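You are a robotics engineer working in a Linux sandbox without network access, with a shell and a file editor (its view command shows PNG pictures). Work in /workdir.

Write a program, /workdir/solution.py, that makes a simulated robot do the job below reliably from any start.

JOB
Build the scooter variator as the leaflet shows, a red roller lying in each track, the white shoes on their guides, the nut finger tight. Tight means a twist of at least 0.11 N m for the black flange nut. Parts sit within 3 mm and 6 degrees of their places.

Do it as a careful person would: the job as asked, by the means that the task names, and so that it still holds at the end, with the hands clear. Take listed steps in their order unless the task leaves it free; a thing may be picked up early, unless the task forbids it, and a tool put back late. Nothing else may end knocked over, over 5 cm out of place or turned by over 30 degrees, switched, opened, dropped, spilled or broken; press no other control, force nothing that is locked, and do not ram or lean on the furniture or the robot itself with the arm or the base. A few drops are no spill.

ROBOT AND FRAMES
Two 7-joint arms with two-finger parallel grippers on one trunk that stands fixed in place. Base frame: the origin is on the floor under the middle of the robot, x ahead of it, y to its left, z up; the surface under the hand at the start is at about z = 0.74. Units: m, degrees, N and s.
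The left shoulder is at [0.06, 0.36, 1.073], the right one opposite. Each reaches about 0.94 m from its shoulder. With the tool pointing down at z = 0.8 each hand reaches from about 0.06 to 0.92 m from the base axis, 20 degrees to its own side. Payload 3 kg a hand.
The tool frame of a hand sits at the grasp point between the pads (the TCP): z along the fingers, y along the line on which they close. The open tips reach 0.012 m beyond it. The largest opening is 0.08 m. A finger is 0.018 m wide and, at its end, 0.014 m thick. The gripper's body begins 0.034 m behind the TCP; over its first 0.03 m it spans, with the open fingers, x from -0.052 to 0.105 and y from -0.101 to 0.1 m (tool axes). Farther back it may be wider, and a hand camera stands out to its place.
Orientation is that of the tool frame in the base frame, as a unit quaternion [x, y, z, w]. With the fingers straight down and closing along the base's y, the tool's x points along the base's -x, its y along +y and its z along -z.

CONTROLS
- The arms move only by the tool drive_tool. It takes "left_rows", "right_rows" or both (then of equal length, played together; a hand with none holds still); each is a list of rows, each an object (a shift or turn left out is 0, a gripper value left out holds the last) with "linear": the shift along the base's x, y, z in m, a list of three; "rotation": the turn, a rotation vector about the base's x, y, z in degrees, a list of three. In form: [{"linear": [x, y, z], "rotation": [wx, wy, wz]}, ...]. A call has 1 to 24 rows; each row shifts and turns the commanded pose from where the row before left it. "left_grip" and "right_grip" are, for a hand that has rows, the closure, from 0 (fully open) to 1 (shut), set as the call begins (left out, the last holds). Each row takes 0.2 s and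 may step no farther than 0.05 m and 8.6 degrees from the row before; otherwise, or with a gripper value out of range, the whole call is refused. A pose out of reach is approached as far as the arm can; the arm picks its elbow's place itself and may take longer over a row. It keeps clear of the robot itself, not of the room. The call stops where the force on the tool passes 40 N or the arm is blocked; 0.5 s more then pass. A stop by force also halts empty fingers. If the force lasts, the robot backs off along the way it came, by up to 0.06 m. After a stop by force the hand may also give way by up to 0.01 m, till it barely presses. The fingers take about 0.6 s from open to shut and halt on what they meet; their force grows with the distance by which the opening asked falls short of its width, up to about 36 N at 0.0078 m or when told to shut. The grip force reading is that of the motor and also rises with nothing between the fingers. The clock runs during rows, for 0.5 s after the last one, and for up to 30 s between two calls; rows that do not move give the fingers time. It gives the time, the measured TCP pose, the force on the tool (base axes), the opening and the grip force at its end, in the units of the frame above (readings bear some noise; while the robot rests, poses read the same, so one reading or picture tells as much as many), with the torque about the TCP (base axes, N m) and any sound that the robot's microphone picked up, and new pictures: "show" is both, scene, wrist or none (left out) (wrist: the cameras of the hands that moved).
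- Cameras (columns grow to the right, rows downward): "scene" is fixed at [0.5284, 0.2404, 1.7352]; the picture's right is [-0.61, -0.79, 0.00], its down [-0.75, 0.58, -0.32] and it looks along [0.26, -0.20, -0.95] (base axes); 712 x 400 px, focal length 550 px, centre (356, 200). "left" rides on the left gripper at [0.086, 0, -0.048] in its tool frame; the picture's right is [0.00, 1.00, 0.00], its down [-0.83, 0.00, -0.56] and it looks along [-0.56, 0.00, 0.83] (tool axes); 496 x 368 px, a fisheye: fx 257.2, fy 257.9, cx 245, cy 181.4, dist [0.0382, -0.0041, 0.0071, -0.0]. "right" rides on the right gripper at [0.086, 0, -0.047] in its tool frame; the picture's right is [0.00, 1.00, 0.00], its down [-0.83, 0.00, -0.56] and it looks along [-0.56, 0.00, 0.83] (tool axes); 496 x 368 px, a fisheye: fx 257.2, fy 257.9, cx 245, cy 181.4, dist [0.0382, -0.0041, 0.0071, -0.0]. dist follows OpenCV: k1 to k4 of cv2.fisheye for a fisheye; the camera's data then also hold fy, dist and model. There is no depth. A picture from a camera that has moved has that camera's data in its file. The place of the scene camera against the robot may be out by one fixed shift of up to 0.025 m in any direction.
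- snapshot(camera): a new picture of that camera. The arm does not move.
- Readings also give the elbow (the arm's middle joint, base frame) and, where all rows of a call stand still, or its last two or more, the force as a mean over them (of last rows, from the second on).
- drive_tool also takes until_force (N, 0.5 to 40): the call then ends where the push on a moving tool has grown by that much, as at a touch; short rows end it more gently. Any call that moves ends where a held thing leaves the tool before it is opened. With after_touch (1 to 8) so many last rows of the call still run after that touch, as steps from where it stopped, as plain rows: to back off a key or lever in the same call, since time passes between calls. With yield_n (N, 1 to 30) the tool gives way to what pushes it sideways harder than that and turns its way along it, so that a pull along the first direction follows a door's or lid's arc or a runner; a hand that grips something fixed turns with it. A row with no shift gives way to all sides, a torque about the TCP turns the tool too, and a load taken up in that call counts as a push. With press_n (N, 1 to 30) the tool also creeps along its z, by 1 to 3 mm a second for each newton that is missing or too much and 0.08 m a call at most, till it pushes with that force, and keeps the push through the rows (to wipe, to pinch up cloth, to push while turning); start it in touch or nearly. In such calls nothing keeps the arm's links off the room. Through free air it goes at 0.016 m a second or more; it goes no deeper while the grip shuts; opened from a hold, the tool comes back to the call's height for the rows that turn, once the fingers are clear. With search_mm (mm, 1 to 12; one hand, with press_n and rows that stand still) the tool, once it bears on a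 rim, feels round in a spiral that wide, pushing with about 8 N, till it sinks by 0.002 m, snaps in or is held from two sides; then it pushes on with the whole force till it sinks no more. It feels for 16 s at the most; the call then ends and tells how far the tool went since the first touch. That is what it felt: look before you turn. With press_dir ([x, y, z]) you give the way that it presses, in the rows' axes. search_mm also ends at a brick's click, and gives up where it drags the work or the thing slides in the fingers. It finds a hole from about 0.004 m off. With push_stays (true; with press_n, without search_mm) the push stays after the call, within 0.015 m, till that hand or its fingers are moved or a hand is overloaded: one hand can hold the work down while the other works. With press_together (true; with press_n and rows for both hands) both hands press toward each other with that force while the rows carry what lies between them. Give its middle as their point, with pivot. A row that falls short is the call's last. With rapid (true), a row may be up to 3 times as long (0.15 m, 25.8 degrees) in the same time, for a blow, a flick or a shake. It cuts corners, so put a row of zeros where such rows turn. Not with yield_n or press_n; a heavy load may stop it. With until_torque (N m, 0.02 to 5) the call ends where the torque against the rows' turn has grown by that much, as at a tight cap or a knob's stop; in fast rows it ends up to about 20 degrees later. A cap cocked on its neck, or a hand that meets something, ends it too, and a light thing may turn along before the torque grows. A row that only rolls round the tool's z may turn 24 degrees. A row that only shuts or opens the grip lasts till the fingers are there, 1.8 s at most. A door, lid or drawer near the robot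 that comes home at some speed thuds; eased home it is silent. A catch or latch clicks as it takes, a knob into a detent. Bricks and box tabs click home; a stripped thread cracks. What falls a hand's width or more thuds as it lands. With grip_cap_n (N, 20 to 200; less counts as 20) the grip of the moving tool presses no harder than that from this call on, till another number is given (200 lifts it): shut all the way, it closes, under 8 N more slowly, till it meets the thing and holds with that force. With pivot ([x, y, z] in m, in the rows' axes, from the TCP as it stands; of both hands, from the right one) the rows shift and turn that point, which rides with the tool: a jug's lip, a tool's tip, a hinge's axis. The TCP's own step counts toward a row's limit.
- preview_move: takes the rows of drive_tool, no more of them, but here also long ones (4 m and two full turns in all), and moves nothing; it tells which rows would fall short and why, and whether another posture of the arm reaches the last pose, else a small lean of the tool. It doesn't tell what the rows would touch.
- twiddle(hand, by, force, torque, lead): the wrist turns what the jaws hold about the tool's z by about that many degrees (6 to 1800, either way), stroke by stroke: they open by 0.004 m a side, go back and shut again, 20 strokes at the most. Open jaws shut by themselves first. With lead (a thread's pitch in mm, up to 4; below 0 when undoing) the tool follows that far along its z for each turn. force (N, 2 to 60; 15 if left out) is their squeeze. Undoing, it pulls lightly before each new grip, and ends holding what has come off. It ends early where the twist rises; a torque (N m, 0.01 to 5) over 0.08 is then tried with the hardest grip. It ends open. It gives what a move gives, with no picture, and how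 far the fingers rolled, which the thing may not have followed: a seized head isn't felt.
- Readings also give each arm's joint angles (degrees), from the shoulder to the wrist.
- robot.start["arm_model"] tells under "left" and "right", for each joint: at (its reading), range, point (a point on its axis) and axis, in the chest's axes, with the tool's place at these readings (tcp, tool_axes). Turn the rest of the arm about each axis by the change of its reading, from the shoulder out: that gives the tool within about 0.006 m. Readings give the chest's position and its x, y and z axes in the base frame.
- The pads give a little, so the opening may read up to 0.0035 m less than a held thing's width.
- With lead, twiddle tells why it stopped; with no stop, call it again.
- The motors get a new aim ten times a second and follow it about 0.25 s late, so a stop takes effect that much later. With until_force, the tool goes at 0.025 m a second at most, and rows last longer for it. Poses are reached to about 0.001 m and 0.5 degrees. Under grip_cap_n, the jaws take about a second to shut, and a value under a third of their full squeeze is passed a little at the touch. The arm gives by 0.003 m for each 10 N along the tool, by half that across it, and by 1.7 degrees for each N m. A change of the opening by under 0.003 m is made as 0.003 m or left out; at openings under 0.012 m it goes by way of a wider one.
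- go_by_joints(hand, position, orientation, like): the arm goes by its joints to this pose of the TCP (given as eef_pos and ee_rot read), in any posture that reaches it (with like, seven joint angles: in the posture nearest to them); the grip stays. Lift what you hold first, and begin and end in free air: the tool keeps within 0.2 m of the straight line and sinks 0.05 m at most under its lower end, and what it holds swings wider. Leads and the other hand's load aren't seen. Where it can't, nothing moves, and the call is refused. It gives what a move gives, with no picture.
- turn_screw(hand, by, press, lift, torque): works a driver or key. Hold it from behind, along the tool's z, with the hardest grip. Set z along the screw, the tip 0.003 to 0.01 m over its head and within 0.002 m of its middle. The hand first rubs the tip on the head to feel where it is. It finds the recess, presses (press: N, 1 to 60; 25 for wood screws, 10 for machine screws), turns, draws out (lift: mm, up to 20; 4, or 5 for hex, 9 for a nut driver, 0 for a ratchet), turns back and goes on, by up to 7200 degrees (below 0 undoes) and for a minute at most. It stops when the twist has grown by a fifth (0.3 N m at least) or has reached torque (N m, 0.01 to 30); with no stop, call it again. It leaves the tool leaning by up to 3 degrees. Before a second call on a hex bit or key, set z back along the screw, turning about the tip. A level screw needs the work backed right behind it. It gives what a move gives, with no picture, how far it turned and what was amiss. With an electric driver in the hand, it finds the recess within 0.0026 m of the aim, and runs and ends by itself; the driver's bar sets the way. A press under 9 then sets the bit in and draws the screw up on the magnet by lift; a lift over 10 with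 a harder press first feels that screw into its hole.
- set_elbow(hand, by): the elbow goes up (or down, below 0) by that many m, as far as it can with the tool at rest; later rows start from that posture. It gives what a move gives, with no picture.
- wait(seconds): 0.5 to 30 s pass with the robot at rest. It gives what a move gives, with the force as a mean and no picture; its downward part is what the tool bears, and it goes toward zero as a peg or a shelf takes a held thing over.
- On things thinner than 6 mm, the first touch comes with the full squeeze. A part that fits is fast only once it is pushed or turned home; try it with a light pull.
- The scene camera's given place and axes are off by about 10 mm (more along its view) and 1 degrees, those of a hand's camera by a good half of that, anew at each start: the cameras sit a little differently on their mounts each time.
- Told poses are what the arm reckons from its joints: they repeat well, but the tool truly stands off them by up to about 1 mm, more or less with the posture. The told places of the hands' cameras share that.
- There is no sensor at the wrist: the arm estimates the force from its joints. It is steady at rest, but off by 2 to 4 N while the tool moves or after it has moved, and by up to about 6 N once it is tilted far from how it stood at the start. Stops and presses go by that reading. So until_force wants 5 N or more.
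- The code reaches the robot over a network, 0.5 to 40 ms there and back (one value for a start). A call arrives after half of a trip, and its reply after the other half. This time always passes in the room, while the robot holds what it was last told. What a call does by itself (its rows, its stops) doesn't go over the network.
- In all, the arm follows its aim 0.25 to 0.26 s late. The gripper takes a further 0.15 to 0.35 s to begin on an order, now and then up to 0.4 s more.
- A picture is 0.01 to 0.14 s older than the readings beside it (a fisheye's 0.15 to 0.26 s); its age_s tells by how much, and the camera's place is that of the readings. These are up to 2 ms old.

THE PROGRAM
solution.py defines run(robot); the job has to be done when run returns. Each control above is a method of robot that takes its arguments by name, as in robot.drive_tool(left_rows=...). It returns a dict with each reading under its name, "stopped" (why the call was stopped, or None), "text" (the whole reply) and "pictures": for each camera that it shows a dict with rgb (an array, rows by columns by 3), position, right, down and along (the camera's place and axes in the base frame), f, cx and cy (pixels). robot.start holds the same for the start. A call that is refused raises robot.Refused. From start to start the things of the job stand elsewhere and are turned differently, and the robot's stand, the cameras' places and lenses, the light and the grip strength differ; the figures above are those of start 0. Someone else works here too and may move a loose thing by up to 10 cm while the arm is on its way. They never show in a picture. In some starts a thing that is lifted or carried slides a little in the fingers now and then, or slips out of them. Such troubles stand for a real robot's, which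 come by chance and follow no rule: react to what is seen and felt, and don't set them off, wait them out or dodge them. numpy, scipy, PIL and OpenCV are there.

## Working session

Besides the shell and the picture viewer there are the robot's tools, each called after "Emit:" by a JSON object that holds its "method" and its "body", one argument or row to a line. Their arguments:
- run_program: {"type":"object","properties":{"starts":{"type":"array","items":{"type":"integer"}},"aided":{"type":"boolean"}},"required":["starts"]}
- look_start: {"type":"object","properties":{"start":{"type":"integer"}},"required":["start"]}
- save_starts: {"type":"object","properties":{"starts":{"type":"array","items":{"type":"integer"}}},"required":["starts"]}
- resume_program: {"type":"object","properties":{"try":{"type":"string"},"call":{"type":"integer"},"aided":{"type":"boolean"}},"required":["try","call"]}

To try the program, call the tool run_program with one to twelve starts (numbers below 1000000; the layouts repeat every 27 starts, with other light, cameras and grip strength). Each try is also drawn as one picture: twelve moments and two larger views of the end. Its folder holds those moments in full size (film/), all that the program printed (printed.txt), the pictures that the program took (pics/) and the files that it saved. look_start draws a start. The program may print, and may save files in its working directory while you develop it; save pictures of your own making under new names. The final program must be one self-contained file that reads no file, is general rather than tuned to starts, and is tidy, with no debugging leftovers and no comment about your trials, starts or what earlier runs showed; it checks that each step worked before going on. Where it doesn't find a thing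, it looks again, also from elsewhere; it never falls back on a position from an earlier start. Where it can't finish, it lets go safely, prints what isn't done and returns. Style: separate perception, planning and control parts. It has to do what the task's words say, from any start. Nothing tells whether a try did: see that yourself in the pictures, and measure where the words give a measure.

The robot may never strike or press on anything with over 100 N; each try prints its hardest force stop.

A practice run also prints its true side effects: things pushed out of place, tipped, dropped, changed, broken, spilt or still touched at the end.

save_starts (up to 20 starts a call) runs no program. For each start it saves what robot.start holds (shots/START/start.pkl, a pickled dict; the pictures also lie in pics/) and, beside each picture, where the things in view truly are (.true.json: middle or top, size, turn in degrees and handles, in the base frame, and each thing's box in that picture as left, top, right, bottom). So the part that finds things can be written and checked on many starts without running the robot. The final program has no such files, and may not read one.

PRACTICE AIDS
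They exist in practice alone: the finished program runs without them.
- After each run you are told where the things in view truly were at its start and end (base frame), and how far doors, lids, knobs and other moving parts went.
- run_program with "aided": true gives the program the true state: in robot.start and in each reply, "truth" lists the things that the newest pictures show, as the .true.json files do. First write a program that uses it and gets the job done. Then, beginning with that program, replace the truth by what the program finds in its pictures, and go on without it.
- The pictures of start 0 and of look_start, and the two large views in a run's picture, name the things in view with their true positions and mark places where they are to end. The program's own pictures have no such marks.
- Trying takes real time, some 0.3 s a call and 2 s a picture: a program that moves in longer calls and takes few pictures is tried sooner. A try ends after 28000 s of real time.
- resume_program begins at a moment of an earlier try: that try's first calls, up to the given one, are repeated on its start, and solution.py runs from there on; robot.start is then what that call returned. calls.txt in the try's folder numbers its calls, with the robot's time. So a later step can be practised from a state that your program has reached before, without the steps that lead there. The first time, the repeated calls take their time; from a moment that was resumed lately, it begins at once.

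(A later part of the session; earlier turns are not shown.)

Emit:
{"method": "run_program", "body": {
  "starts": [162,163,164,165,166,167,168,169,170,171,172,173]
}}

```text
start 162: the program ran to its end; ended at 928 s after 391 calls; force stops 0; side effects: none; picture: runs/081_start162/film.png
truly, at the start (base frame, m): pulley sleeve middle [0.665, -0.001, 0.761], turned -65.0 degrees; ramp plate middle [0.869, -0.165, 0.747], turned -63.0 degrees; red roller weight middle [0.755, 0.38, 0.757], turned -90.0 degrees; red roller weight middle [0.755, 0.33, 0.757], turned -90.0 degrees; red roller weight middle [0.755, 0.28, 0.757], turned -90.0 degrees; red roller weight middle [0.855, 0.38, 0.757], turned -90.0 degrees; red roller weight middle [0.848, 0.33, 0.757], turned -90.0 degrees; red roller weight middle [0.855, 0.28, 0.757], turned -90.0 degrees; white guide shoe middle [0.679, -0.193, 0.749], turned -14.0 degrees; white guide shoe middle [0.664, -0.239, 0.749], turned 26.0 degrees; white guide shoe middle [0.741, -0.312, 0.749], turned 25.0 degrees; black flange nut middle [0.91, -0.28, 0.746], turned -77.0 degrees; black damper rubber middle [0.685, -0.492, 0.754], turned -90.0 degrees
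truly, at the end (base frame, m): ramp plate middle [0.785, 0.06, 0.801], turned 30.0 degrees; white guide shoe middle [0.825, 0.06, 0.799], turned -1.0 degrees; white guide shoe middle [0.765, 0.026, 0.799], turned -121.0 degrees; white guide shoe middle [0.766, 0.095, 0.799], turned 120.0 degrees; black flange nut middle [0.785, 0.06, 0.815], turned 62.0 degrees; black damper rubber middle [0.685, -0.492, 0.754], turned -90.0 degrees; black damper rubber middle [0.685, -0.577, 0.754], turned -90.0 degrees; black damper rubber middle [0.81, -0.492, 0.754], turned -90.0 degrees; black damper rubber middle [0.81, -0.577, 0.754], turned -90.0 degrees
#390 The variator is built and its nut is tight.

start 163: the program ran to its end; ended at 923 s after 401 calls; force stops 0; side effects: none; picture: runs/081_start163/film.png
truly, at the start (base frame, m): pulley sleeve middle [0.767, -0.12, 0.761], turned -127.0 degrees; ramp plate middle [0.901, -0.122, 0.747], turned -83.0 degrees; red roller weight middle [0.759, 0.351, 0.757], turned 90.0 degrees; red roller weight middle [0.755, 0.33, 0.757], turned -90.0 degrees; red roller weight middle [0.763, 0.304, 0.757], turned -90.0 degrees; red roller weight middle [0.851, 0.38, 0.757], turned -90.0 degrees; red roller weight middle [0.855, 0.33, 0.757], turned -90.0 degrees; red roller weight middle [0.855, 0.28, 0.757], turned -90.0 degrees; white guide shoe middle [0.691, -0.11, 0.749], turned 5.0 degrees; white guide shoe middle [0.72, -0.23, 0.749], turned 28.0 degrees; white guide shoe middle [0.653, -0.206, 0.749], turned 24.0 degrees; black flange nut middle [0.793, -0.207, 0.746], turned -92.0 degrees; black damper rubber middle [0.685, -0.492, 0.754], turned -90.0 degrees; black damper rubber middle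 [0.81, -0.492, 0.754], turned -90.0 degrees; black damper rubber middle [0.685, -0.577, 0.754], turned -90.0 degrees
truly, at the end (base frame, m): ramp plate middle [0.785, 0.06, 0.801], turned 30.0 degrees; red roller weight middle [0.763, 0.047, 0.778], turned -150.0 degrees; white guide shoe middle [0.825, 0.06, 0.799], turned 0.0 degrees; white guide shoe middle [0.765, 0.026, 0.799], turned -121.0 degrees; white guide shoe middle [0.765, 0.095, 0.799], turned 119.0 degrees; black flange nut middle [0.785, 0.06, 0.815], turned 1.0 degrees; black damper rubber middle [0.685, -0.492, 0.754], turned -90.0 degrees; black damper rubber middle [0.685, -0.577, 0.754], turned -90.0 degrees; black damper rubber middle [0.81, -0.492, 0.754], turned -90.0 degrees; black damper rubber middle [0.81, -0.577, 0.754], turned -90.0 degrees
#400 The variator is built and its nut is tight.

start 164: the program ran to its end; ended at 1003 s after 461 calls; force stops 0; side effects: none; picture: runs/081_start164/film.png
truly, at the start (base frame, m): pulley sleeve middle [0.683, -0.128, 0.761], turned -104.0 degrees; ramp plate middle [0.828, -0.126, 0.747], turned -90.0 degrees; red roller weight middle [0.755, 0.38, 0.757], turned -90.0 degrees; red roller weight middle [0.755, 0.33, 0.757], turned -90.0 degrees; red roller weight middle [0.754, 0.28, 0.757], turned -90.0 degrees; red roller weight middle [0.855, 0.38, 0.757], turned -90.0 degrees; red roller weight middle [0.857, 0.33, 0.757], turned -90.0 degrees; red roller weight middle [0.857, 0.287, 0.757], turned -87.0 degrees; white guide shoe middle [0.711, -0.201, 0.749], turned 17.0 degrees; white guide shoe middle [0.745, -0.123, 0.749], turned -2.0 degrees; white guide shoe middle [0.769, -0.292, 0.749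], turned 3.0 degrees; black flange nut middle [0.712, -0.263, 0.746], turned -102.0 degrees
truly, at the end (base frame, m): ramp plate middle [0.785, 0.06, 0.801], turned 29.0 degrees; red roller weight middle [0.762, 0.047, 0.778], turned 30.0 degrees; white guide shoe middle [0.825, 0.06, 0.799], turned 0.0 degrees; white guide shoe middle [0.766, 0.095, 0.799], turned 120.0 degrees; white guide shoe middle [0.765, 0.026, 0.799], turned -120.0 degrees; black flange nut middle [0.785, 0.06, 0.815], turned 58.0 degrees; black damper rubber middle [0.685, -0.492, 0.754], turned -90.0 degrees; black damper rubber middle [0.685, -0.577, 0.754], turned -90.0 degrees; black damper rubber middle [0.81, -0.492, 0.754], turned -90.0 degrees; black damper rubber middle [0.81, -0.577, 0.754], turned -90.0 degrees
#129 Setback: the roller slipped out of the fingers.
#147 Setback: the roller slipped out of the fingers.
#207 Setback: the roller slipped out of the fingers.
#460 The variator is built and its nut is tight.

start 165: the program ran to its end; ended at 854 s after 373 calls; force stops 0; side effects: none; picture: runs/081_start165/film.png
truly, at the start (base frame, m): pulley sleeve middle [0.68, -0.001, 0.761], turned -67.0 degrees; ramp plate middle [0.831, -0.164, 0.747], turned -87.0 degrees; red roller weight middle [0.755, 0.38, 0.757], turned -90.0 degrees; red roller weight middle [0.755, 0.33, 0.757], turned -90.0 degrees; red roller weight middle [0.755, 0.28, 0.757], turned -90.0 degrees; red roller weight middle [0.854, 0.38, 0.757], turned -90.0 degrees; red roller weight middle [0.855, 0.33, 0.757], turned -90.0 degrees; red roller weight middle [0.855, 0.28, 0.757], turned -90.0 degrees; white guide shoe middle [0.706, -0.107, 0.749], turned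 -3.0 degrees; white guide shoe middle [0.7, -0.232, 0.749], turned -10.0 degrees; white guide shoe middle [0.656, -0.162, 0.749], turned 1.0 degrees; black flange nut middle [0.916, -0.199, 0.746], turned -82.0 degrees
truly, at the end (base frame, m): ramp plate middle [0.785, 0.06, 0.801], turned 30.0 degrees; white guide shoe middle [0.825, 0.06, 0.799], turned -1.0 degrees; white guide shoe middle [0.765, 0.026, 0.799], turned -120.0 degrees; white guide shoe middle [0.766, 0.095, 0.799], turned 120.0 degrees; black flange nut middle [0.785, 0.06, 0.815], turned 60.0 degrees; black damper rubber middle [0.685, -0.492, 0.754], turned -90.0 degrees; black damper rubber middle [0.685, -0.577, 0.754], turned -90.0 degrees; black damper rubber middle [0.81, -0.492, 0.754], turned -90.0 degrees; black damper rubber middle [0.81, -0.577, 0.754], turned -90.0 degrees
#372 The variator is built and its nut is tight.

start 166: the program ran to its end; ended at 839 s after 370 calls; force stops 0; side effects: none; picture: runs/081_start166/film.png
truly, at the start (base frame, m): pulley sleeve middle [0.616, 0.034, 0.761], turned -83.0 degrees; ramp plate middle [0.869, -0.152, 0.747], turned -75.0 degrees; red roller weight middle [0.755, 0.38, 0.757], turned -90.0 degrees; red roller weight middle [0.755, 0.33, 0.757], turned -90.0 degrees; red roller weight middle [0.755, 0.28, 0.757], turned -90.0 degrees; red roller weight middle [0.855, 0.38, 0.757], turned -90.0 degrees; red roller weight middle [0.855, 0.33, 0.757], turned -90.0 degrees; red roller weight middle [0.856, 0.28, 0.757], turned -90.0 degrees; white guide shoe middle [0.74, -0.063, 0.749], turned 2.0 degrees; white guide shoe middle [0.656, -0.118, 0.749], turned 26.0 degrees; white guide shoe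 middle [0.625, -0.274, 0.749], turned 10.0 degrees; black flange nut middle [0.762, -0.312, 0.746], turned -68.0 degrees
truly, at the end (base frame, m): ramp plate middle [0.785, 0.06, 0.801], turned 30.0 degrees; white guide shoe middle [0.765, 0.026, 0.799], turned -121.0 degrees; white guide shoe middle [0.825, 0.06, 0.799], turned 0.0 degrees; white guide shoe middle [0.766, 0.095, 0.799], turned 120.0 degrees; black flange nut middle [0.785, 0.06, 0.815], turned -62.0 degrees; black damper rubber middle [0.685, -0.492, 0.754], turned -90.0 degrees; black damper rubber middle [0.685, -0.577, 0.754], turned -90.0 degrees; black damper rubber middle [0.81, -0.492, 0.754], turned -90.0 degrees; black damper rubber middle [0.81, -0.577, 0.754], turned -90.0 degrees
#369 The variator is built and its nut is tight.

start 167: the program ran to its end; ended at 895 s after 383 calls; force stops 0; side effects: none; picture: runs/081_start167/film.png
truly, at the start (base frame, m): pulley sleeve middle [0.693, -0.102, 0.761], turned -64.0 degrees; ramp plate middle [0.854, -0.076, 0.747], turned -82.0 degrees; red roller weight middle [0.755, 0.38, 0.757], turned -90.0 degrees; red roller weight middle [0.755, 0.33, 0.757], turned -90.0 degrees; red roller weight middle [0.755, 0.28, 0.757], turned -90.0 degrees; red roller weight middle [0.855, 0.38, 0.757], turned -90.0 degrees; red roller weight middle [0.855, 0.33, 0.757], turned -90.0 degrees; red roller weight middle [0.855, 0.28, 0.757], turned -90.0 degrees; white guide shoe middle [0.624, -0.149, 0.749], turned -34.0 degrees; white guide shoe middle [0.716, -0.169, 0.749], turned 36.0 degrees; white guide shoe middle [0.781, -0.238, 0.749], turned 27.0 degrees; black flange nut middle [0.831, -0.276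, 0.746], turned -92.0 degrees
truly, at the end (base frame, m): ramp plate middle [0.785, 0.06, 0.801], turned 29.0 degrees; white guide shoe middle [0.825, 0.06, 0.799], turned -1.0 degrees; white guide shoe middle [0.766, 0.095, 0.799], turned 120.0 degrees; white guide shoe middle [0.765, 0.026, 0.799], turned -120.0 degrees; black flange nut middle [0.785, 0.06, 0.815], turned 61.0 degrees; black damper rubber middle [0.685, -0.492, 0.754], turned -90.0 degrees; black damper rubber middle [0.685, -0.577, 0.754], turned -90.0 degrees; black damper rubber middle [0.81, -0.492, 0.754], turned -90.0 degrees; black damper rubber middle [0.81, -0.577, 0.754], turned -90.0 degrees
#382 The variator is built and its nut is tight.

start 168: the program ran to its end; ended at 862 s after 379 calls; force stops 0; side effects: none; picture: runs/081_start168/film.png
truly, at the start (base frame, m): pulley sleeve middle [0.702, -0.082, 0.761], turned -79.0 degrees; ramp plate middle [0.852, -0.157, 0.747], turned -79.0 degrees; red roller weight middle [0.755, 0.38, 0.757], turned -90.0 degrees; red roller weight middle [0.755, 0.33, 0.757], turned -90.0 degrees; red roller weight middle [0.755, 0.28, 0.757], turned -90.0 degrees; red roller weight middle [0.855, 0.38, 0.757], turned -90.0 degrees; red roller weight middle [0.855, 0.33, 0.757], turned -90.0 degrees; red roller weight middle [0.849, 0.28, 0.757], turned -90.0 degrees; white guide shoe middle [0.63, -0.117, 0.749], turned -34.0 degrees; white guide shoe middle [0.794, -0.247, 0.749], turned -22.0 degrees; white guide shoe middle [0.707, -0.269, 0.749], turned -17.0 degrees; black flange nut middle [0.878, -0.264, 0.746], turned -64.0 degrees
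truly, at the end (base frame, m): ramp plate middle [0.785, 0.06, 0.801], turned 29.0 degrees; red roller weight middle [0.762, 0.047, 0.778], turned 28.0 degrees; white guide shoe middle [0.825, 0.06, 0.799], turned 0.0 degrees; white guide shoe middle [0.765, 0.095, 0.799], turned 120.0 degrees; white guide shoe middle [0.765, 0.026, 0.799], turned -120.0 degrees; black flange nut middle [0.785, 0.06, 0.815], turned 61.0 degrees; black damper rubber middle [0.685, -0.492, 0.754], turned -90.0 degrees; black damper rubber middle [0.685, -0.577, 0.754], turned -90.0 degrees; black damper rubber middle [0.81, -0.492, 0.754], turned -90.0 degrees; black damper rubber middle [0.81, -0.577, 0.754], turned -90.0 degrees
#378 The variator is built and its nut is tight.

start 169: the program ran to its end; ended at 909 s after 393 calls; force stops 0; side effects: none; picture: runs/081_start169/film.png
truly, at the start (base frame, m): pulley sleeve middle [0.606, 0.015, 0.761], turned -70.0 degrees; ramp plate middle [0.836, -0.17, 0.747], turned -71.0 degrees; red roller weight middle [0.757, 0.38, 0.757], turned -90.0 degrees; red roller weight middle [0.75, 0.33, 0.757], turned -90.0 degrees; red roller weight middle [0.755, 0.28, 0.757], turned -90.0 degrees; red roller weight middle [0.855, 0.38, 0.757], turned -90.0 degrees; red roller weight middle [0.855, 0.33, 0.757], turned -90.0 degrees; red roller weight middle [0.855, 0.28, 0.757], turned -90.0 degrees; white guide shoe middle [0.679, -0.2, 0.749], turned -19.0 degrees; white guide shoe middle [0.68, -0.135, 0.749], turned 13.0 degrees; white guide shoe middle [0.863, -0.302, 0.749], turned 31.0 degrees; black flange nut middle [0.8, -0.29, 0.746], turned -96.0 degrees; black damper rubber middle [0.685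, -0.492, 0.754], turned -90.0 degrees
truly, at the end (base frame, m): ramp plate middle [0.785, 0.06, 0.801], turned -91.0 degrees; white guide shoe middle [0.766, 0.095, 0.799], turned 120.0 degrees; white guide shoe middle [0.825, 0.059, 0.799], turned 0.0 degrees; white guide shoe middle [0.765, 0.026, 0.799], turned -120.0 degrees; black flange nut middle [0.785, 0.06, 0.815], turned 61.0 degrees; black damper rubber middle [0.685, -0.492, 0.754], turned -90.0 degrees; black damper rubber middle [0.685, -0.577, 0.754], turned -90.0 degrees; black damper rubber middle [0.81, -0.492, 0.754], turned -90.0 degrees; black damper rubber middle [0.81, -0.577, 0.754], turned -90.0 degrees
#392 The variator is built and its nut is tight.

start 170: the program ran to its end; ended at 876 s after 385 calls; force stops 0; side effects: none; picture: runs/081_start170/film.png
truly, at the start (base frame, m): pulley sleeve middle [0.762, -0.104, 0.761], turned -114.0 degrees; ramp plate middle [0.854, -0.09, 0.747], turned -72.0 degrees; red roller weight middle [0.755, 0.38, 0.757], turned -90.0 degrees; red roller weight middle [0.757, 0.33, 0.757], turned -90.0 degrees; red roller weight middle [0.755, 0.28, 0.757], turned -90.0 degrees; red roller weight middle [0.855, 0.38, 0.757], turned -90.0 degrees; red roller weight middle [0.855, 0.33, 0.757], turned -90.0 degrees; red roller weight middle [0.855, 0.28, 0.757], turned -90.0 degrees; white guide shoe middle [0.755, -0.145, 0.749], turned 3.0 degrees; white guide shoe middle [0.677, -0.125, 0.749], turned -27.0 degrees; white guide shoe middle [0.684, -0.183, 0.749], turned 22.0 degrees; black flange nut middle [0.873, -0.266, 0.746], turned -65.0 degrees; black damper rubber middle [0.685, -0.492, 0.754], turned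 -90.0 degrees
truly, at the end (base frame, m): ramp plate middle [0.785, 0.06, 0.801], turned 29.0 degrees; white guide shoe middle [0.765, 0.026, 0.799], turned -120.0 degrees; white guide shoe middle [0.824, 0.06, 0.799], turned 0.0 degrees; white guide shoe middle [0.765, 0.095, 0.799], turned 119.0 degrees; black flange nut middle [0.785, 0.06, 0.815], turned 118.0 degrees; black damper rubber middle [0.685, -0.492, 0.754], turned -90.0 degrees; black damper rubber middle [0.685, -0.577, 0.754], turned -90.0 degrees; black damper rubber middle [0.81, -0.492, 0.754], turned -90.0 degrees; black damper rubber middle [0.81, -0.577, 0.754], turned -90.0 degrees
#384 The variator is built and its nut is tight.

start 171: the program ran to its end; ended at 998 s after 435 calls; force stops 0; side effects: none; picture: runs/081_start171/film.png
truly, at the start (base frame, m): pulley sleeve middle [0.662, -0.08, 0.761], turned -66.0 degrees; ramp plate middle [0.838, -0.074, 0.747], turned -93.0 degrees; red roller weight middle [0.755, 0.38, 0.757], turned -90.0 degrees; red roller weight middle [0.749, 0.306, 0.757], turned -90.0 degrees; red roller weight middle [0.755, 0.28, 0.757], turned -90.0 degrees; red roller weight middle [0.853, 0.358, 0.757], turned -90.0 degrees; red roller weight middle [0.855, 0.33, 0.757], turned -90.0 degrees; red roller weight middle [0.855, 0.28, 0.757], turned -90.0 degrees; white guide shoe middle [0.891, -0.186, 0.749], turned -5.0 degrees; white guide shoe middle [0.649, -0.201, 0.749], turned 13.0 degrees; white guide shoe middle [0.77, -0.168, 0.749], turned -23.0 degrees; black flange nut middle [0.812, -0.278, 0.746], turned -117.0 degrees
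truly, at the end (base frame, m): ramp plate middle [0.785, 0.06, 0.801], turned 29.0 degrees; white guide shoe middle [0.766, 0.095, 0.799], turned 120.0 degrees; white guide shoe middle [0.825, 0.06, 0.799], turned -1.0 degrees; white guide shoe middle [0.765, 0.026, 0.799], turned -121.0 degrees; black flange nut middle [0.785, 0.06, 0.815], turned 59.0 degrees; black damper rubber middle [0.685, -0.492, 0.754], turned -90.0 degrees; black damper rubber middle [0.685, -0.577, 0.754], turned -90.0 degrees; black damper rubber middle [0.81, -0.492, 0.754], turned -90.0 degrees; black damper rubber middle [0.81, -0.577, 0.754], turned -90.0 degrees
#367 Setback: the nut slipped out of the fingers.
#434 The variator is built and its nut is tight.

start 172: the program ran to its end; ended at 843 s after 372 calls; force stops 0; side effects: none; picture: runs/081_start172/film.png
truly, at the start (base frame, m): pulley sleeve middle [0.673, 0.036, 0.761], turned -57.0 degrees; ramp plate middle [0.898, -0.089, 0.747], turned -125.0 degrees; red roller weight middle [0.755, 0.38, 0.757], turned -90.0 degrees; red roller weight middle [0.765, 0.354, 0.757], turned -88.0 degrees; red roller weight middle [0.755, 0.28, 0.757], turned -90.0 degrees; red roller weight middle [0.858, 0.38, 0.757], turned -90.0 degrees; red roller weight middle [0.855, 0.33, 0.757], turned -90.0 degrees; red roller weight middle [0.855, 0.28, 0.757], turned -90.0 degrees; white guide shoe middle [0.657, -0.073, 0.749], turned -7.0 degrees; white guide shoe middle [0.662, -0.209, 0.749], turned 31.0 degrees; white guide shoe middle [0.673, -0.15, 0.749], turned -29.0 degrees; black flange nut middle [0.716, -0.18, 0.746], turned -107.0 degrees
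truly, at the end (base frame, m): ramp plate middle [0.785, 0.06, 0.801], turned 30.0 degrees; white guide shoe middle [0.825, 0.06, 0.799], turned -1.0 degrees; white guide shoe middle [0.765, 0.026, 0.799], turned -121.0 degrees; white guide shoe middle [0.766, 0.094, 0.799], turned 120.0 degrees; black flange nut middle [0.785, 0.06, 0.815], turned -2.0 degrees; black damper rubber middle [0.685, -0.492, 0.754], turned -90.0 degrees; black damper rubber middle [0.685, -0.577, 0.754], turned -90.0 degrees; black damper rubber middle [0.81, -0.492, 0.754], turned -90.0 degrees; black damper rubber middle [0.81, -0.577, 0.754], turned -90.0 degrees
#371 The variator is built and its nut is tight.

start 173: the program ran to its end; ended at 942 s after 409 calls; force stops 0; side effects: none; picture: runs/081_start173/film.png
truly, at the start (base frame, m): pulley sleeve middle [0.656, -0.046, 0.761], turned -60.0 degrees; ramp plate middle [0.831, -0.108, 0.747], turned -80.0 degrees; red roller weight middle [0.755, 0.38, 0.757], turned -90.0 degrees; red roller weight middle [0.747, 0.33, 0.757], turned -91.0 degrees; red roller weight middle [0.755, 0.28, 0.757], turned -90.0 degrees; red roller weight middle [0.855, 0.38, 0.757], turned -90.0 degrees; red roller weight middle [0.855, 0.33, 0.757], turned -90.0 degrees; red roller weight middle [0.855, 0.28, 0.757], turned -90.0 degrees; white guide shoe middle [0.746, -0.162, 0.749], turned 25.0 degrees; white guide shoe middle [0.823, -0.194, 0.749], turned 22.0 degrees; white guide shoe middle [0.689, -0.29, 0.749], turned 5.0 degrees; black flange nut middle [0.898, -0.203, 0.746], turned -91.0 degrees
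truly, at the end (base frame, m): ramp plate middle [0.785, 0.06, 0.801], turned 30.0 degrees; white guide shoe middle [0.825, 0.06, 0.799], turned 0.0 degrees; white guide shoe middle [0.765, 0.026, 0.799], turned -120.0 degrees; white guide shoe middle [0.766, 0.095, 0.799], turned 120.0 degrees; black flange nut middle [0.785, 0.06, 0.815], turned 60.0 degrees; black damper rubber middle [0.685, -0.492, 0.754], turned -90.0 degrees; black damper rubber middle [0.685, -0.577, 0.754], turned -90.0 degrees; black damper rubber middle [0.81, -0.492, 0.754], turned -90.0 degrees; black damper rubber middle [0.81, -0.577, 0.754], turned -90.0 degrees
#408 The variator is built and its nut is tight.
```

Emit:
{"method": "run_program", "body": {
  "starts": [174,175,176,177,178,179,180,181,182,183,184,185]
}}

```text
start 174: the program ran to its end; ended at 992 s after 408 calls; force stops 0; side effects: none; picture: runs/082_start174/film.png
truly, at the start (base frame, m): pulley sleeve middle [0.703, -0.114, 0.761], turned -114.0 degrees; ramp plate middle [0.893, -0.172, 0.747], turned -75.0 degrees; red roller weight middle [0.755, 0.38, 0.757], turned -90.0 degrees; red roller weight middle [0.757, 0.33, 0.757], turned -90.0 degrees; red roller weight middle [0.755, 0.28, 0.757], turned -90.0 degrees; red roller weight middle [0.855, 0.38, 0.757], turned -90.0 degrees; red roller weight middle [0.855, 0.33, 0.757], turned -90.0 degrees; red roller weight middle [0.855, 0.28, 0.757], turned -90.0 degrees; white guide shoe middle [0.768, -0.071, 0.749], turned 7.0 degrees; white guide shoe middle [0.705, -0.174, 0.749], turned 18.0 degrees; white guide shoe middle [0.845, -0.288, 0.749], turned -13.0 degrees; black flange nut middle [0.806, -0.177, 0.746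], turned -85.0 degrees
truly, at the end (base frame, m): ramp plate middle [0.785, 0.06, 0.801], turned 149.0 degrees; white guide shoe middle [0.825, 0.06, 0.799], turned -1.0 degrees; white guide shoe middle [0.765, 0.026, 0.799], turned -120.0 degrees; white guide shoe middle [0.765, 0.095, 0.799], turned 120.0 degrees; black flange nut middle [0.785, 0.06, 0.815], turned -120.0 degrees; black damper rubber middle [0.685, -0.492, 0.754], turned -90.0 degrees; black damper rubber middle [0.685, -0.577, 0.754], turned -90.0 degrees; black damper rubber middle [0.81, -0.492, 0.754], turned -90.0 degrees; black damper rubber middle [0.81, -0.577, 0.754], turned -90.0 degrees
#407 The variator is built and its nut is tight.

start 175: the program ran to its end; ended at 891 s after 391 calls; force stops 0; side effects: none; picture: runs/082_start175/film.png
truly, at the start (base frame, m): pulley sleeve middle [0.705, -0.043, 0.761], turned -81.0 degrees; ramp plate middle [0.849, -0.114, 0.747], turned -81.0 degrees; red roller weight middle [0.754, 0.38, 0.757], turned -90.0 degrees; red roller weight middle [0.755, 0.299, 0.757], turned -91.0 degrees; red roller weight middle [0.755, 0.28, 0.757], turned -90.0 degrees; red roller weight middle [0.853, 0.38, 0.757], turned -90.0 degrees; red roller weight middle [0.85, 0.33, 0.757], turned -90.0 degrees; red roller weight middle [0.855, 0.28, 0.757], turned -90.0 degrees; white guide shoe middle [0.668, -0.151, 0.749], turned -3.0 degrees; white guide shoe middle [0.745, -0.141, 0.749], turned 18.0 degrees; white guide shoe middle [0.717, -0.224, 0.749], turned -3.0 degrees; black flange nut middle [0.898, -0.253, 0.746], turned -97.0 degrees
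truly, at the end (base frame, m): ramp plate middle [0.785, 0.06, 0.801], turned 149.0 degrees; white guide shoe middle [0.825, 0.06, 0.799], turned 0.0 degrees; white guide shoe middle [0.766, 0.095, 0.799], turned 120.0 degrees; white guide shoe middle [0.765, 0.026, 0.799], turned -120.0 degrees; black flange nut middle [0.785, 0.06, 0.815], turned 63.0 degrees; black damper rubber middle [0.685, -0.492, 0.754], turned -90.0 degrees; black damper rubber middle [0.685, -0.577, 0.754], turned -90.0 degrees; black damper rubber middle [0.81, -0.492, 0.754], turned -90.0 degrees; black damper rubber middle [0.81, -0.577, 0.754], turned -90.0 degrees
#390 The variator is built and its nut is tight.

start 176: the program ran to its end; ended at 3414 s after 1334 calls; force stops 0; side effects: va roller0 on the floor; picture: runs/082_start176/film.png
truly, at the start (base frame, m): pulley sleeve middle [0.686, -0.044, 0.761], turned -108.0 degrees; ramp plate middle [0.843, -0.092, 0.747], turned -88.0 degrees; red roller weight middle [0.755, 0.38, 0.757], turned -90.0 degrees; red roller weight middle [0.755, 0.33, 0.757], turned -90.0 degrees; red roller weight middle [0.755, 0.28, 0.757], turned -90.0 degrees; red roller weight middle [0.853, 0.38, 0.757], turned -90.0 degrees; red roller weight middle [0.859, 0.33, 0.757], turned -90.0 degrees; red roller weight middle [0.855, 0.28, 0.757], turned -90.0 degrees; white guide shoe middle [0.76, -0.133, 0.749], turned -10.0 degrees; white guide shoe middle [0.678, -0.254, 0.749], turned 13.0 degrees; white guide shoe middle [0.883, -0.204, 0.749], turned -26.0 degrees; black flange nut middle [0.834, -0.24, 0.746], turned -107.0 degrees
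truly, at the end (base frame, m): pulley sleeve middle [0.785, 0.06, 0.773], turned 72.0 degrees; ramp plate middle [0.843, -0.092, 0.747], turned -88.0 degrees; red roller weight middle [0.785, 0.086, 0.778], turned -90.0 degrees; red roller weight middle [0.808, 0.073, 0.778], turned -150.0 degrees; red roller weight middle [0.763, 0.073, 0.778], turned -30.0 degrees; red roller weight middle [0.785, 0.034, 0.778], turned -90.0 degrees; red roller weight middle [0.762, 0.047, 0.778], turned 30.0 degrees; white guide shoe middle [0.76, -0.133, 0.749], turned -10.0 degrees; white guide shoe middle [0.678, -0.254, 0.749], turned 13.0 degrees; white guide shoe middle [0.883, -0.204, 0.749], turned -26.0 degrees; black flange nut middle [0.834, -0.24, 0.746], turned -107.0 degrees; black damper rubber middle [0.685, -0.492, 0.754], turned -90.0 degrees; black damper rubber middle [0.685, -0.577, 0.754], turned -90.0 degrees; black damper rubber middle [0.81, -0.492, 0.754], turned -90.0 degrees; black damper rubber middle [0.81, -0.577, 0.754], turned -90.0 degrees
#73 Setback: the roller slipped out of the fingers.
#249 Setback: no roller is to be seen within reach.
#328 Setback: no roller is to be seen within reach.
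#405 Setback: no roller is to be seen within reach.
#482 Setback: no roller is to be seen within reach.
#559 Setback: no roller is to be seen within reach.
#637 Setback: no roller is to be seen within reach.
#714 Setback: no roller is to be seen within reach.
#791 Setback: no roller is to be seen within reach.
#869 Setback: no roller is to be seen within reach.
#947 Setback: no roller is to be seen within reach.
#1024 Setback: no roller is to be seen within reach.
#1101 Setback: no roller is to be seen within reach.
#1178 Setback: no roller is to be seen within reach.
#1256 Setback: no roller is to be seen within reach.
#1333 Setback: no roller is to be seen within reach.
#1333 Giving up, as the roller step keeps going wrong. Not done: fitting the roller (1 of 6 to go), fitting the ramp plate (1 of 1 to go), fitting the shoe (3 of 3 to go), fitting the nut (1 of 1 to go), making sure that the nut is tight.

start 177: the program ran to its end; ended at 911 s after 391 calls; force stops 0; side effects: none; picture: runs/082_start177/film.png
truly, at the start (base frame, m): pulley sleeve middle [0.774, -0.063, 0.761], turned -79.0 degrees; ramp plate middle [0.875, -0.093, 0.747], turned -102.0 degrees; red roller weight middle [0.752, 0.38, 0.757], turned -90.0 degrees; red roller weight middle [0.755, 0.33, 0.757], turned -90.0 degrees; red roller weight middle [0.755, 0.28, 0.757], turned -90.0 degrees; red roller weight middle [0.855, 0.38, 0.757], turned -90.0 degrees; red roller weight middle [0.855, 0.33, 0.757], turned -90.0 degrees; red roller weight middle [0.855, 0.28, 0.757], turned -90.0 degrees; white guide shoe middle [0.8, -0.212, 0.749], turned 20.0 degrees; white guide shoe middle [0.8, -0.267, 0.749], turned 31.0 degrees; white guide shoe middle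 [0.638, -0.224, 0.749], turned -9.0 degrees; black flange nut middle [0.913, -0.197, 0.746], turned -110.0 degrees
truly, at the end (base frame, m): ramp plate middle [0.785, 0.06, 0.801], turned 29.0 degrees; white guide shoe middle [0.765, 0.026, 0.799], turned -121.0 degrees; white guide shoe middle [0.766, 0.095, 0.799], turned 120.0 degrees; white guide shoe middle [0.825, 0.06, 0.799], turned 0.0 degrees; black flange nut middle [0.785, 0.06, 0.815], turned -3.0 degrees; black damper rubber middle [0.685, -0.492, 0.754], turned -90.0 degrees; black damper rubber middle [0.685, -0.577, 0.754], turned -90.0 degrees; black damper rubber middle [0.81, -0.492, 0.754], turned -90.0 degrees; black damper rubber middle [0.81, -0.577, 0.754], turned -90.0 degrees
#390 The variator is built and its nut is tight.

start 178: the program ran to its end; ended at 891 s after 385 calls; force stops 0; side effects: none; picture: runs/082_start178/film.png
truly, at the start (base frame, m): pulley sleeve middle [0.669, -0.007, 0.761], turned -51.0 degrees; ramp plate middle [0.843, -0.124, 0.747], turned -77.0 degrees; red roller weight middle [0.761, 0.398, 0.758], turned 93.0 degrees; red roller weight middle [0.755, 0.352, 0.757], turned -94.0 degrees; red roller weight middle [0.758, 0.306, 0.757], turned -82.0 degrees; red roller weight middle [0.855, 0.38, 0.757], turned -90.0 degrees; red roller weight middle [0.855, 0.33, 0.757], turned -90.0 degrees; red roller weight middle [0.855, 0.28, 0.757], turned -90.0 degrees; white guide shoe middle [0.691, -0.093, 0.749], turned -34.0 degrees; white guide shoe middle [0.814, -0.225, 0.749], turned 21.0 degrees; white guide shoe middle [0.686, -0.191, 0.749], turned 33.0 degrees; black flange nut middle [0.883, -0.27, 0.746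], turned -51.0 degrees
truly, at the end (base frame, m): ramp plate middle [0.785, 0.06, 0.801], turned 30.0 degrees; red roller weight middle [0.762, 0.048, 0.778], turned 30.0 degrees; white guide shoe middle [0.825, 0.06, 0.799], turned -1.0 degrees; white guide shoe middle [0.765, 0.026, 0.799], turned -120.0 degrees; white guide shoe middle [0.766, 0.095, 0.799], turned 120.0 degrees; black flange nut middle [0.785, 0.06, 0.815], turned 122.0 degrees; black damper rubber middle [0.685, -0.492, 0.754], turned -90.0 degrees; black damper rubber middle [0.685, -0.577, 0.754], turned -90.0 degrees; black damper rubber middle [0.81, -0.492, 0.754], turned -90.0 degrees; black damper rubber middle [0.81, -0.577, 0.754], turned -90.0 degrees
#384 The variator is built and its nut is tight.

start 179: the program ran to its end; ended at 1001 s after 384 calls; force stops 0; side effects: none; picture: runs/082_start179/film.png
truly, at the start (base frame, m): pulley sleeve middle [0.628, -0.009, 0.761], turned -83.0 degrees; ramp plate middle [0.869, -0.077, 0.747], turned -78.0 degrees; red roller weight middle [0.747, 0.351, 0.757], turned -89.0 degrees; red roller weight middle [0.757, 0.33, 0.757], turned -90.0 degrees; red roller weight middle [0.755, 0.28, 0.757], turned -90.0 degrees; red roller weight middle [0.855, 0.38, 0.757], turned -90.0 degrees; red roller weight middle [0.855, 0.33, 0.757], turned -90.0 degrees; red roller weight middle [0.85, 0.28, 0.757], turned -90.0 degrees; white guide shoe middle [0.663, -0.061, 0.749], turned -31.0 degrees; white guide shoe middle [0.748, -0.197, 0.749], turned -2.0 degrees; white guide shoe middle [0.627, -0.186, 0.749], turned 19.0 degrees; black flange nut middle [0.842, -0.193, 0.746], turned -102.0 degrees
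truly, at the end (base frame, m): ramp plate middle [0.785, 0.06, 0.801], turned -91.0 degrees; white guide shoe middle [0.765, 0.095, 0.799], turned 120.0 degrees; white guide shoe middle [0.765, 0.026, 0.799], turned -120.0 degrees; white guide shoe middle [0.825, 0.06, 0.799], turned -1.0 degrees; black flange nut middle [0.785, 0.06, 0.815], turned 59.0 degrees; black damper rubber middle [0.685, -0.492, 0.754], turned -90.0 degrees; black damper rubber middle [0.685, -0.577, 0.754], turned -90.0 degrees; black damper rubber middle [0.81, -0.492, 0.754], turned -90.0 degrees; black damper rubber middle [0.81, -0.577, 0.754], turned -90.0 degrees
#383 The variator is built and its nut is tight.

start 180: the program ran to its end; ended at 1022 s after 408 calls; force stops 0; side effects: none; picture: runs/082_start180/film.png
truly, at the start (base frame, m): pulley sleeve middle [0.808, -0.065, 0.761], turned -64.0 degrees; ramp plate middle [0.867, -0.174, 0.747], turned -82.0 degrees; red roller weight middle [0.755, 0.38, 0.757], turned -90.0 degrees; red roller weight middle [0.755, 0.33, 0.757], turned -90.0 degrees; red roller weight middle [0.762, 0.303, 0.757], turned -90.0 degrees; red roller weight middle [0.859, 0.38, 0.757], turned -90.0 degrees; red roller weight middle [0.855, 0.33, 0.757], turned -90.0 degrees; red roller weight middle [0.855, 0.28, 0.757], turned -90.0 degrees; white guide shoe middle [0.67, -0.075, 0.749], turned 13.0 degrees; white guide shoe middle [0.677, -0.146, 0.749], turned -20.0 degrees; white guide shoe middle [0.77, -0.198, 0.749], turned 7.0 degrees; black flange nut middle [0.836, -0.295, 0.746], turned -104.0 degrees
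truly, at the end (base frame, m): ramp plate middle [0.785, 0.06, 0.801], turned 29.0 degrees; red roller weight middle [0.762, 0.048, 0.778], turned 30.0 degrees; white guide shoe middle [0.766, 0.095, 0.799], turned 120.0 degrees; white guide shoe middle [0.825, 0.06, 0.799], turned -1.0 degrees; white guide shoe middle [0.765, 0.026, 0.799], turned -120.0 degrees; black flange nut middle [0.785, 0.06, 0.815], turned -4.0 degrees; black damper rubber middle [0.685, -0.492, 0.754], turned -90.0 degrees; black damper rubber middle [0.685, -0.577, 0.754], turned -90.0 degrees; black damper rubber middle [0.81, -0.492, 0.754], turned -90.0 degrees; black damper rubber middle [0.81, -0.577, 0.754], turned -90.0 degrees
#314 Setback: the shoe slipped out of the fingers.
#407 The variator is built and its nut is tight.

start 181: the program ran to its end; ended at 889 s after 387 calls; force stops 0; side effects: none; picture: runs/082_start181/film.png
truly, at the start (base frame, m): pulley sleeve middle [0.716, -0.058, 0.761], turned -113.0 degrees; ramp plate middle [0.849, -0.078, 0.747], turned -89.0 degrees; red roller weight middle [0.754, 0.356, 0.757], turned -88.0 degrees; red roller weight middle [0.755, 0.33, 0.757], turned -90.0 degrees; red roller weight middle [0.755, 0.28, 0.757], turned -90.0 degrees; red roller weight middle [0.855, 0.38, 0.757], turned -90.0 degrees; red roller weight middle [0.852, 0.33, 0.757], turned -90.0 degrees; red roller weight middle [0.855, 0.28, 0.757], turned -90.0 degrees; white guide shoe middle [0.757, -0.05, 0.749], turned -22.0 degrees; white guide shoe middle [0.732, -0.123, 0.749], turned -3.0 degrees; white guide shoe middle [0.657, -0.134, 0.749], turned -31.0 degrees; black flange nut middle [0.928, -0.215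, 0.746], turned -84.0 degrees; black damper rubber middle [0.685, -0.492, 0.754], turned -90.0 degrees
truly, at the end (base frame, m): ramp plate middle [0.785, 0.06, 0.801], turned 29.0 degrees; white guide shoe middle [0.765, 0.026, 0.799], turned -120.0 degrees; white guide shoe middle [0.766, 0.095, 0.799], turned 120.0 degrees; white guide shoe middle [0.825, 0.06, 0.799], turned -1.0 degrees; black flange nut middle [0.785, 0.06, 0.815], turned 63.0 degrees; black damper rubber middle [0.685, -0.492, 0.754], turned -90.0 degrees; black damper rubber middle [0.685, -0.577, 0.754], turned -90.0 degrees; black damper rubber middle [0.81, -0.492, 0.754], turned -90.0 degrees; black damper rubber middle [0.81, -0.577, 0.754], turned -90.0 degrees
#386 The variator is built and its nut is tight.

start 182: the program ran to its end; ended at 932 s after 406 calls; force stops 0; side effects: none; picture: runs/082_start182/film.png
truly, at the start (base frame, m): pulley sleeve middle [0.648, 0.016, 0.761], turned -126.0 degrees; ramp plate middle [0.885, -0.112, 0.747], turned -116.0 degrees; red roller weight middle [0.755, 0.38, 0.757], turned -90.0 degrees; red roller weight middle [0.755, 0.33, 0.757], turned -90.0 degrees; red roller weight middle [0.755, 0.28, 0.757], turned -90.0 degrees; red roller weight middle [0.855, 0.38, 0.757], turned -90.0 degrees; red roller weight middle [0.851, 0.33, 0.757], turned -90.0 degrees; red roller weight middle [0.855, 0.28, 0.757], turned -90.0 degrees; white guide shoe middle [0.795, -0.172, 0.749], turned -28.0 degrees; white guide shoe middle [0.693, -0.24, 0.749], turned 30.0 degrees; white guide shoe middle [0.796, -0.301, 0.749], turned -27.0 degrees; black flange nut middle [0.865, -0.267, 0.746], turned -68.0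 degrees; black damper rubber middle [0.685, -0.492, 0.754], turned -90.0 degrees
truly, at the end (base frame, m): ramp plate middle [0.785, 0.06, 0.801], turned 28.0 degrees; red roller weight middle [0.762, 0.047, 0.778], turned 30.0 degrees; white guide shoe middle [0.766, 0.095, 0.799], turned 120.0 degrees; white guide shoe middle [0.765, 0.026, 0.799], turned -120.0 degrees; white guide shoe middle [0.825, 0.06, 0.799], turned -1.0 degrees; black flange nut middle [0.785, 0.06, 0.815], turned 58.0 degrees; black damper rubber middle [0.685, -0.492, 0.754], turned -90.0 degrees; black damper rubber middle [0.685, -0.577, 0.754], turned -90.0 degrees; black damper rubber middle [0.81, -0.492, 0.754], turned -90.0 degrees; black damper rubber middle [0.81, -0.577, 0.754], turned -90.0 degrees
#405 The variator is built and its nut is tight.

start 183: the program ran to its end; ended at 933 s after 396 calls; force stops 0; side effects: none; picture: runs/082_start183/film.png
truly, at the start (base frame, m): pulley sleeve middle [0.701, -0.113, 0.761], turned -91.0 degrees; ramp plate middle [0.843, -0.078, 0.747], turned -84.0 degrees; red roller weight middle [0.755, 0.38, 0.757], turned -90.0 degrees; red roller weight middle [0.755, 0.33, 0.757], turned -90.0 degrees; red roller weight middle [0.755, 0.28, 0.757], turned -90.0 degrees; red roller weight middle [0.855, 0.38, 0.757], turned -90.0 degrees; red roller weight middle [0.855, 0.33, 0.757], turned -90.0 degrees; red roller weight middle [0.855, 0.28, 0.757], turned -90.0 degrees; white guide shoe middle [0.827, -0.17, 0.749], turned 2.0 degrees; white guide shoe middle [0.675, -0.212, 0.749], turned -34.0 degrees; white guide shoe middle [0.679, -0.265, 0.749], turned 9.0 degrees; black flange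 nut middle [0.883, -0.233, 0.746], turned -129.0 degrees; black damper rubber middle [0.685, -0.492, 0.754], turned -90.0 degrees
truly, at the end (base frame, m): ramp plate middle [0.785, 0.06, 0.801], turned 29.0 degrees; red roller weight middle [0.762, 0.047, 0.778], turned 30.0 degrees; white guide shoe middle [0.765, 0.026, 0.799], turned -121.0 degrees; white guide shoe middle [0.825, 0.06, 0.799], turned -1.0 degrees; white guide shoe middle [0.766, 0.095, 0.799], turned 120.0 degrees; black flange nut middle [0.785, 0.06, 0.815], turned -3.0 degrees; black damper rubber middle [0.685, -0.492, 0.754], turned -90.0 degrees; black damper rubber middle [0.685, -0.577, 0.754], turned -90.0 degrees; black damper rubber middle [0.81, -0.492, 0.754], turned -90.0 degrees; black damper rubber middle [0.81, -0.577, 0.754], turned -90.0 degrees
#395 The variator is built and its nut is tight.

start 184: the program ran to its end; ended at 3617 s after 1221 calls; force stops 0; side effects: none; picture: runs/082_start184/film.png
truly, at the start (base frame, m): pulley sleeve middle [0.697, -0.036, 0.761], turned -107.0 degrees; ramp plate middle [0.908, -0.127, 0.747], turned -96.0 degrees; red roller weight middle [0.748, 0.398, 0.758], turned -88.0 degrees; red roller weight middle [0.755, 0.33, 0.757], turned -90.0 degrees; red roller weight middle [0.755, 0.28, 0.757], turned -90.0 degrees; red roller weight middle [0.855, 0.38, 0.757], turned -90.0 degrees; red roller weight middle [0.855, 0.33, 0.757], turned -90.0 degrees; red roller weight middle [0.855, 0.28, 0.757], turned -90.0 degrees; white guide shoe middle [0.76, -0.108, 0.749], turned -17.0 degrees; white guide shoe middle [0.825, -0.129, 0.749], turned -37.0 degrees; white guide shoe middle [0.761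, -0.228, 0.749], turned 10.0 degrees; black flange nut middle [0.709, -0.247, 0.746], turned -130.0 degrees; black damper rubber middle [0.685, -0.492, 0.754], turned -90.0 degrees
truly, at the end (base frame, m): pulley sleeve middle [0.785, 0.06, 0.773], turned 72.0 degrees; ramp plate middle [0.847, -0.122, 0.76], turned -113.0 degrees; red roller weight middle [0.763, 0.074, 0.778], turned -30.0 degrees; red roller weight middle [0.807, 0.073, 0.778], turned -150.0 degrees; red roller weight middle [0.785, 0.086, 0.778], turned -90.0 degrees; red roller weight middle [0.784, 0.034, 0.778], turned -90.0 degrees; red roller weight middle [0.762, 0.047, 0.778], turned 30.0 degrees; red roller weight middle [0.807, 0.047, 0.778], turned -30.0 degrees; white guide shoe middle [0.76, -0.108, 0.749], turned -17.0 degrees; white guide shoe middle [0.821, -0.131, 0.75], turned -50.0 degrees; white guide shoe middle [0.761, -0.228, 0.749], turned 10.0 degrees; black flange nut middle [0.709, -0.247, 0.746], turned -130.0 degrees; black damper rubber middle [0.685, -0.492, 0.754], turned -90.0 degrees; black damper rubber middle [0.685, -0.577, 0.754], turned -90.0 degrees; black damper rubber middle [0.81, -0.492, 0.754], turned -90.0 degrees; black damper rubber middle [0.81, -0.577, 0.754], turned -90.0 degrees
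#204 Setback: the ramp plate slipped out of the fingers.
#406 Setback: no ramp plate is to be seen within reach.
#489 Setback: no ramp plate is to be seen within reach.
#567 Setback: no ramp plate is to be seen within reach.
#715 Setback: no ramp plate is to be seen within reach.
#916 Setback: no ramp plate is to be seen within reach.
#999 Setback: no ramp plate is to be seen within reach.
#1077 Setback: no ramp plate is to be seen within reach.
#1156 Setback: no ramp plate is to be seen within reach.
#1219 Giving up, as the job is taking far too long. Not done: fitting the ramp plate (1 of 1 to go), fitting the shoe (3 of 3 to go), fitting the nut (1 of 1 to go), making sure that the nut is tight.

start 185: the program ran to its end; ended at 984 s after 433 calls; force stops 0; side effects: none; picture: runs/082_start185/film.png
truly, at the start (base frame, m): pulley sleeve middle [0.68, -0.119, 0.761], turned -125.0 degrees; ramp plate middle [0.844, -0.11, 0.747], turned -96.0 degrees; red roller weight middle [0.755, 0.38, 0.757], turned -90.0 degrees; red roller weight middle [0.755, 0.33, 0.757], turned -90.0 degrees; red roller weight middle [0.755, 0.28, 0.757], turned -90.0 degrees; red roller weight middle [0.855, 0.38, 0.757], turned -90.0 degrees; red roller weight middle [0.855, 0.33, 0.757], turned -90.0 degrees; red roller weight middle [0.853, 0.28, 0.757], turned -90.0 degrees; white guide shoe middle [0.684, -0.036, 0.749], turned 31.0 degrees; white guide shoe middle [0.749, -0.163, 0.749], turned -32.0 degrees; white guide shoe middle [0.807, -0.189, 0.749], turned -3.0 degrees; black flange nut middle [0.825, -0.307, 0.746], turned -122.0 degrees
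truly, at the end (base frame, m): ramp plate middle [0.785, 0.06, 0.801], turned 29.0 degrees; white guide shoe middle [0.766, 0.095, 0.799], turned 120.0 degrees; white guide shoe middle [0.765, 0.026, 0.799], turned -120.0 degrees; white guide shoe middle [0.825, 0.06, 0.799], turned -1.0 degrees; black flange nut middle [0.785, 0.06, 0.815], turned -56.0 degrees; black damper rubber middle [0.685, -0.492, 0.754], turned -90.0 degrees; black damper rubber middle [0.685, -0.577, 0.754], turned -90.0 degrees; black damper rubber middle [0.81, -0.492, 0.754], turned -90.0 degrees; black damper rubber middle [0.81, -0.577, 0.754], turned -90.0 degrees
#110 Setback: the roller slipped out of the fingers.
#146 Setback: the roller slipped out of the fingers.
#432 The variator is built and its nut is tight.
```

```bash
cd /workdir; awk '/#66 /{f=1} /#84 /{f=0} f' runs/082_start176/log.txt | grep -v "fixture\|twist\|evidence" | cut -c1-170; echo; awk '/#195 /{f=1} /#340 /{f=0} f' runs/082_start184/log.txt | awk '/#206 /{g=1} !g || !/^  #/' | grep -v "fixture\|twist\|evidence" | cut -c1-150 | head -50
```

```text
  #66 l 1 show=wrist | 756.4 375.8 871.4 F 0.7 0.6 0.8 w25.8  
  #67 l 3 | 755.5 375.6 809.3 F -0.2 0.4 1.1 w25.8  
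  #68 l 1 show=wrist | 755.5 375.6 809.5 F 0.0 -0.1 1.0 w25.8  
 seen roller 0 755.0 380.7 757.4 0.82 
  #69 l 2 | 754.6 376.0 790.6 F 0.3 0.3 0.5 w25.8  
  #70 l 6 til_force=8 | 755.5 376.0 766.9 F 0.7 0.2 0.8 w25.8  
  #71 l 4 left_grip=1.0 | 755.5 376.0 766.9 F 0.6 0.2 0.7 w13.3  
  #72 l 1 show=wrist | 755.5 376.0 766.9 F 0.7 0.2 0.6 w13.3  
 gripped -0.6 0.0 0.0 / 0.0 -0.0 0.1 0.84 
  #73 l 24 | 803.4 231.3 763.9 F -1.3 0.7 -0.2 w0.0 stopped in row 14 (left hand): the held thing left the tool; the commanded pose is now the 
!!! Setback: the roller slipped out of the fingers.
=== recover roller 30 call 73 clock 164.3
  #74 l 3 left_grip=0.7 | 803.4 231.2 763.9 F -0.9 0.7 0.2 w24.1  
  #75 l 2 | 801.6 230.4 793.8 F 0.5 0.0 0.0 w24.1  
  #76 l 7 left_grip=0.0 | 776.0 194.6 885.1 F 0.6 1.7 2.5 w80.0  
  #77 l 1 show=wrist | 776.0 194.6 884.9 F 0.5 1.8 2.6 w80.0  
inspect 803.4 231.3 763.9 230
known: rol(859,330,757)0.74 rol(855,281,757)0.73 rol(756,331,757)0.77 rol(853,381,757)0.71 rol(756,281,757)0.77
  #78 l 6 left_grip=0.0 | 757.3 23.4 870.8 F -0.3 1.5 2.2 w80.0  
  #79 l 1 show=wrist | 757.2 23.5 870.4 F -0.7 1.5 2.1 w80.0  
  #80 l 11 left_grip=0.0 | 781.3 52.5 869.2 F -1.4 0.4 0.2 w80.0  
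  #81 l 1 show=wrist | 781.2 52.5 869.2 F -1.2 0.5 0.4 w80.0  
compared
known: rol(859,330,757)0.74 rol(855,281,757)0.73 rol(756,331,757)0.77 rol(853,381,757)0.71 rol(756,281,757)0.77
=== fit roller 30 call 81 clock 176.2
pick left roller 0 755.7 280.9 757.4 w14 yaw -92 tilt 0 cant 0 skew 0 off 4 stretch 620
  #82 l 8 left_grip=0.68 | 756.2 276.5 872.1 F 1.0 -1.6 1.5 w26.4  
  #83 l 1 show=wrist | 756.2 276.3 872.0 F 0.9 -1.4 1.5 w26.4  

  #195 l 16 | 498.8 419.4 1003.0 F -1.4 1.0 1.4 w79.6  
  #196 r 24 ight_grip=0.55 | 756.0 -209.3 844.7 F 0.3 -1.6 0.6 w36.6  
  #197 r 9 ight_grip=0.55 | 834.4 -144.8 844.7 F -0.4 -0.9 0.3 w36.6  
  #198 r 1 show=wrist | 834.5 -145.1 844.7 F -0.2 -1.1 0.2 w36.6  
  #199 r 3 | 874.3 -134.8 795.8 F 0.8 -0.4 -0.4 w36.6  
  #200 r 1 show=wrist | 875.3 -134.6 795.9 F -0.2 0.0 0.3 w36.6  
 seen ramp plate 0 908.3 -126.4 743.2 0.79 
  #201 r 2 | 885.9 -131.9 782.2 F 0.3 -0.3 0.0 w36.6  
  #202 r 6 til_force=8 | 901.6 -127.9 764.0 F -0.5 -0.2 0.9 w36.6  
  #203 r 4 ight_grip=1.0 | 901.6 -127.8 764.0 F 0.3 -0.2 1.0 w22.6  
put right ramp plate 0 661.2 -127.8 743.4
  #204 r 19 | 805.0 -128.6 793.9 F -0.9 -1.6 -0.1 w0.0 stopped in row 9 (right hand): the held thing left the tool; the commanded pose is now the 
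!!! Setback: the ramp plate slipped out of the fingers.
=== recover ramp plate 0 call 204 clock 380.8
  #205 r 3 ight_grip=0.7 | 805.0 -128.6 794.0 F 0.0 -1.1 0.2 w24.0  
inspect 805.0 -128.6 793.9 230
known: ram-1(847,-122,748)0.58
compared
known: ram-1(847,-122,748)0.58
=== fit ramp plate 0 call 215 clock 412.4
inspect 847.5 -122.2 747.9 150
known: ram-1(847,-122,748)0.58
inspect 875.2 60.2 740.4 260
known: ram-1(847,-122,748)0.58
inspect 645.2 60.2 740.4 260
known: ram-1(847,-122,748)0.58
inspect 875.2 -59.8 740.4 260
known: ram-1(847,-122,748)0.58
inspect 875.2 180.2 740.4 260
known: ram-1(847,-122,748)0.58
inspect 645.2 -59.8 740.4 260
known: ram-1(847,-122,748)0.58
inspect 645.2 180.2 740.4 260
known: ram-1(847,-122,748)0.58
inspect 875.2 -219.8 740.4 260
known: ram-1(847,-122,748)0.58
inspect 875.2 340.2 740.4 260
known: ram-1(847,-122,748)0.58
inspect 645.2 -219.8 740.4 260
known: ram-1(847,-122,748)0.58
inspect 645.2 340.2 740.4 260
known: ram-1(847,-122,748)0.58
inspect 875.2 -379.8 740.4 260
known: ram-1(847,-122,748)0.58
inspect 645.2 -379.8 740.4 260
known: ram-1(847,-122,748)0.58
inspect 847.5 -122.2 747.9 150
known: ram-1(847,-122,748)0.42
inspect 875.2 60.2 740.4 190
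known: ram(847,-130,743)0.43
```

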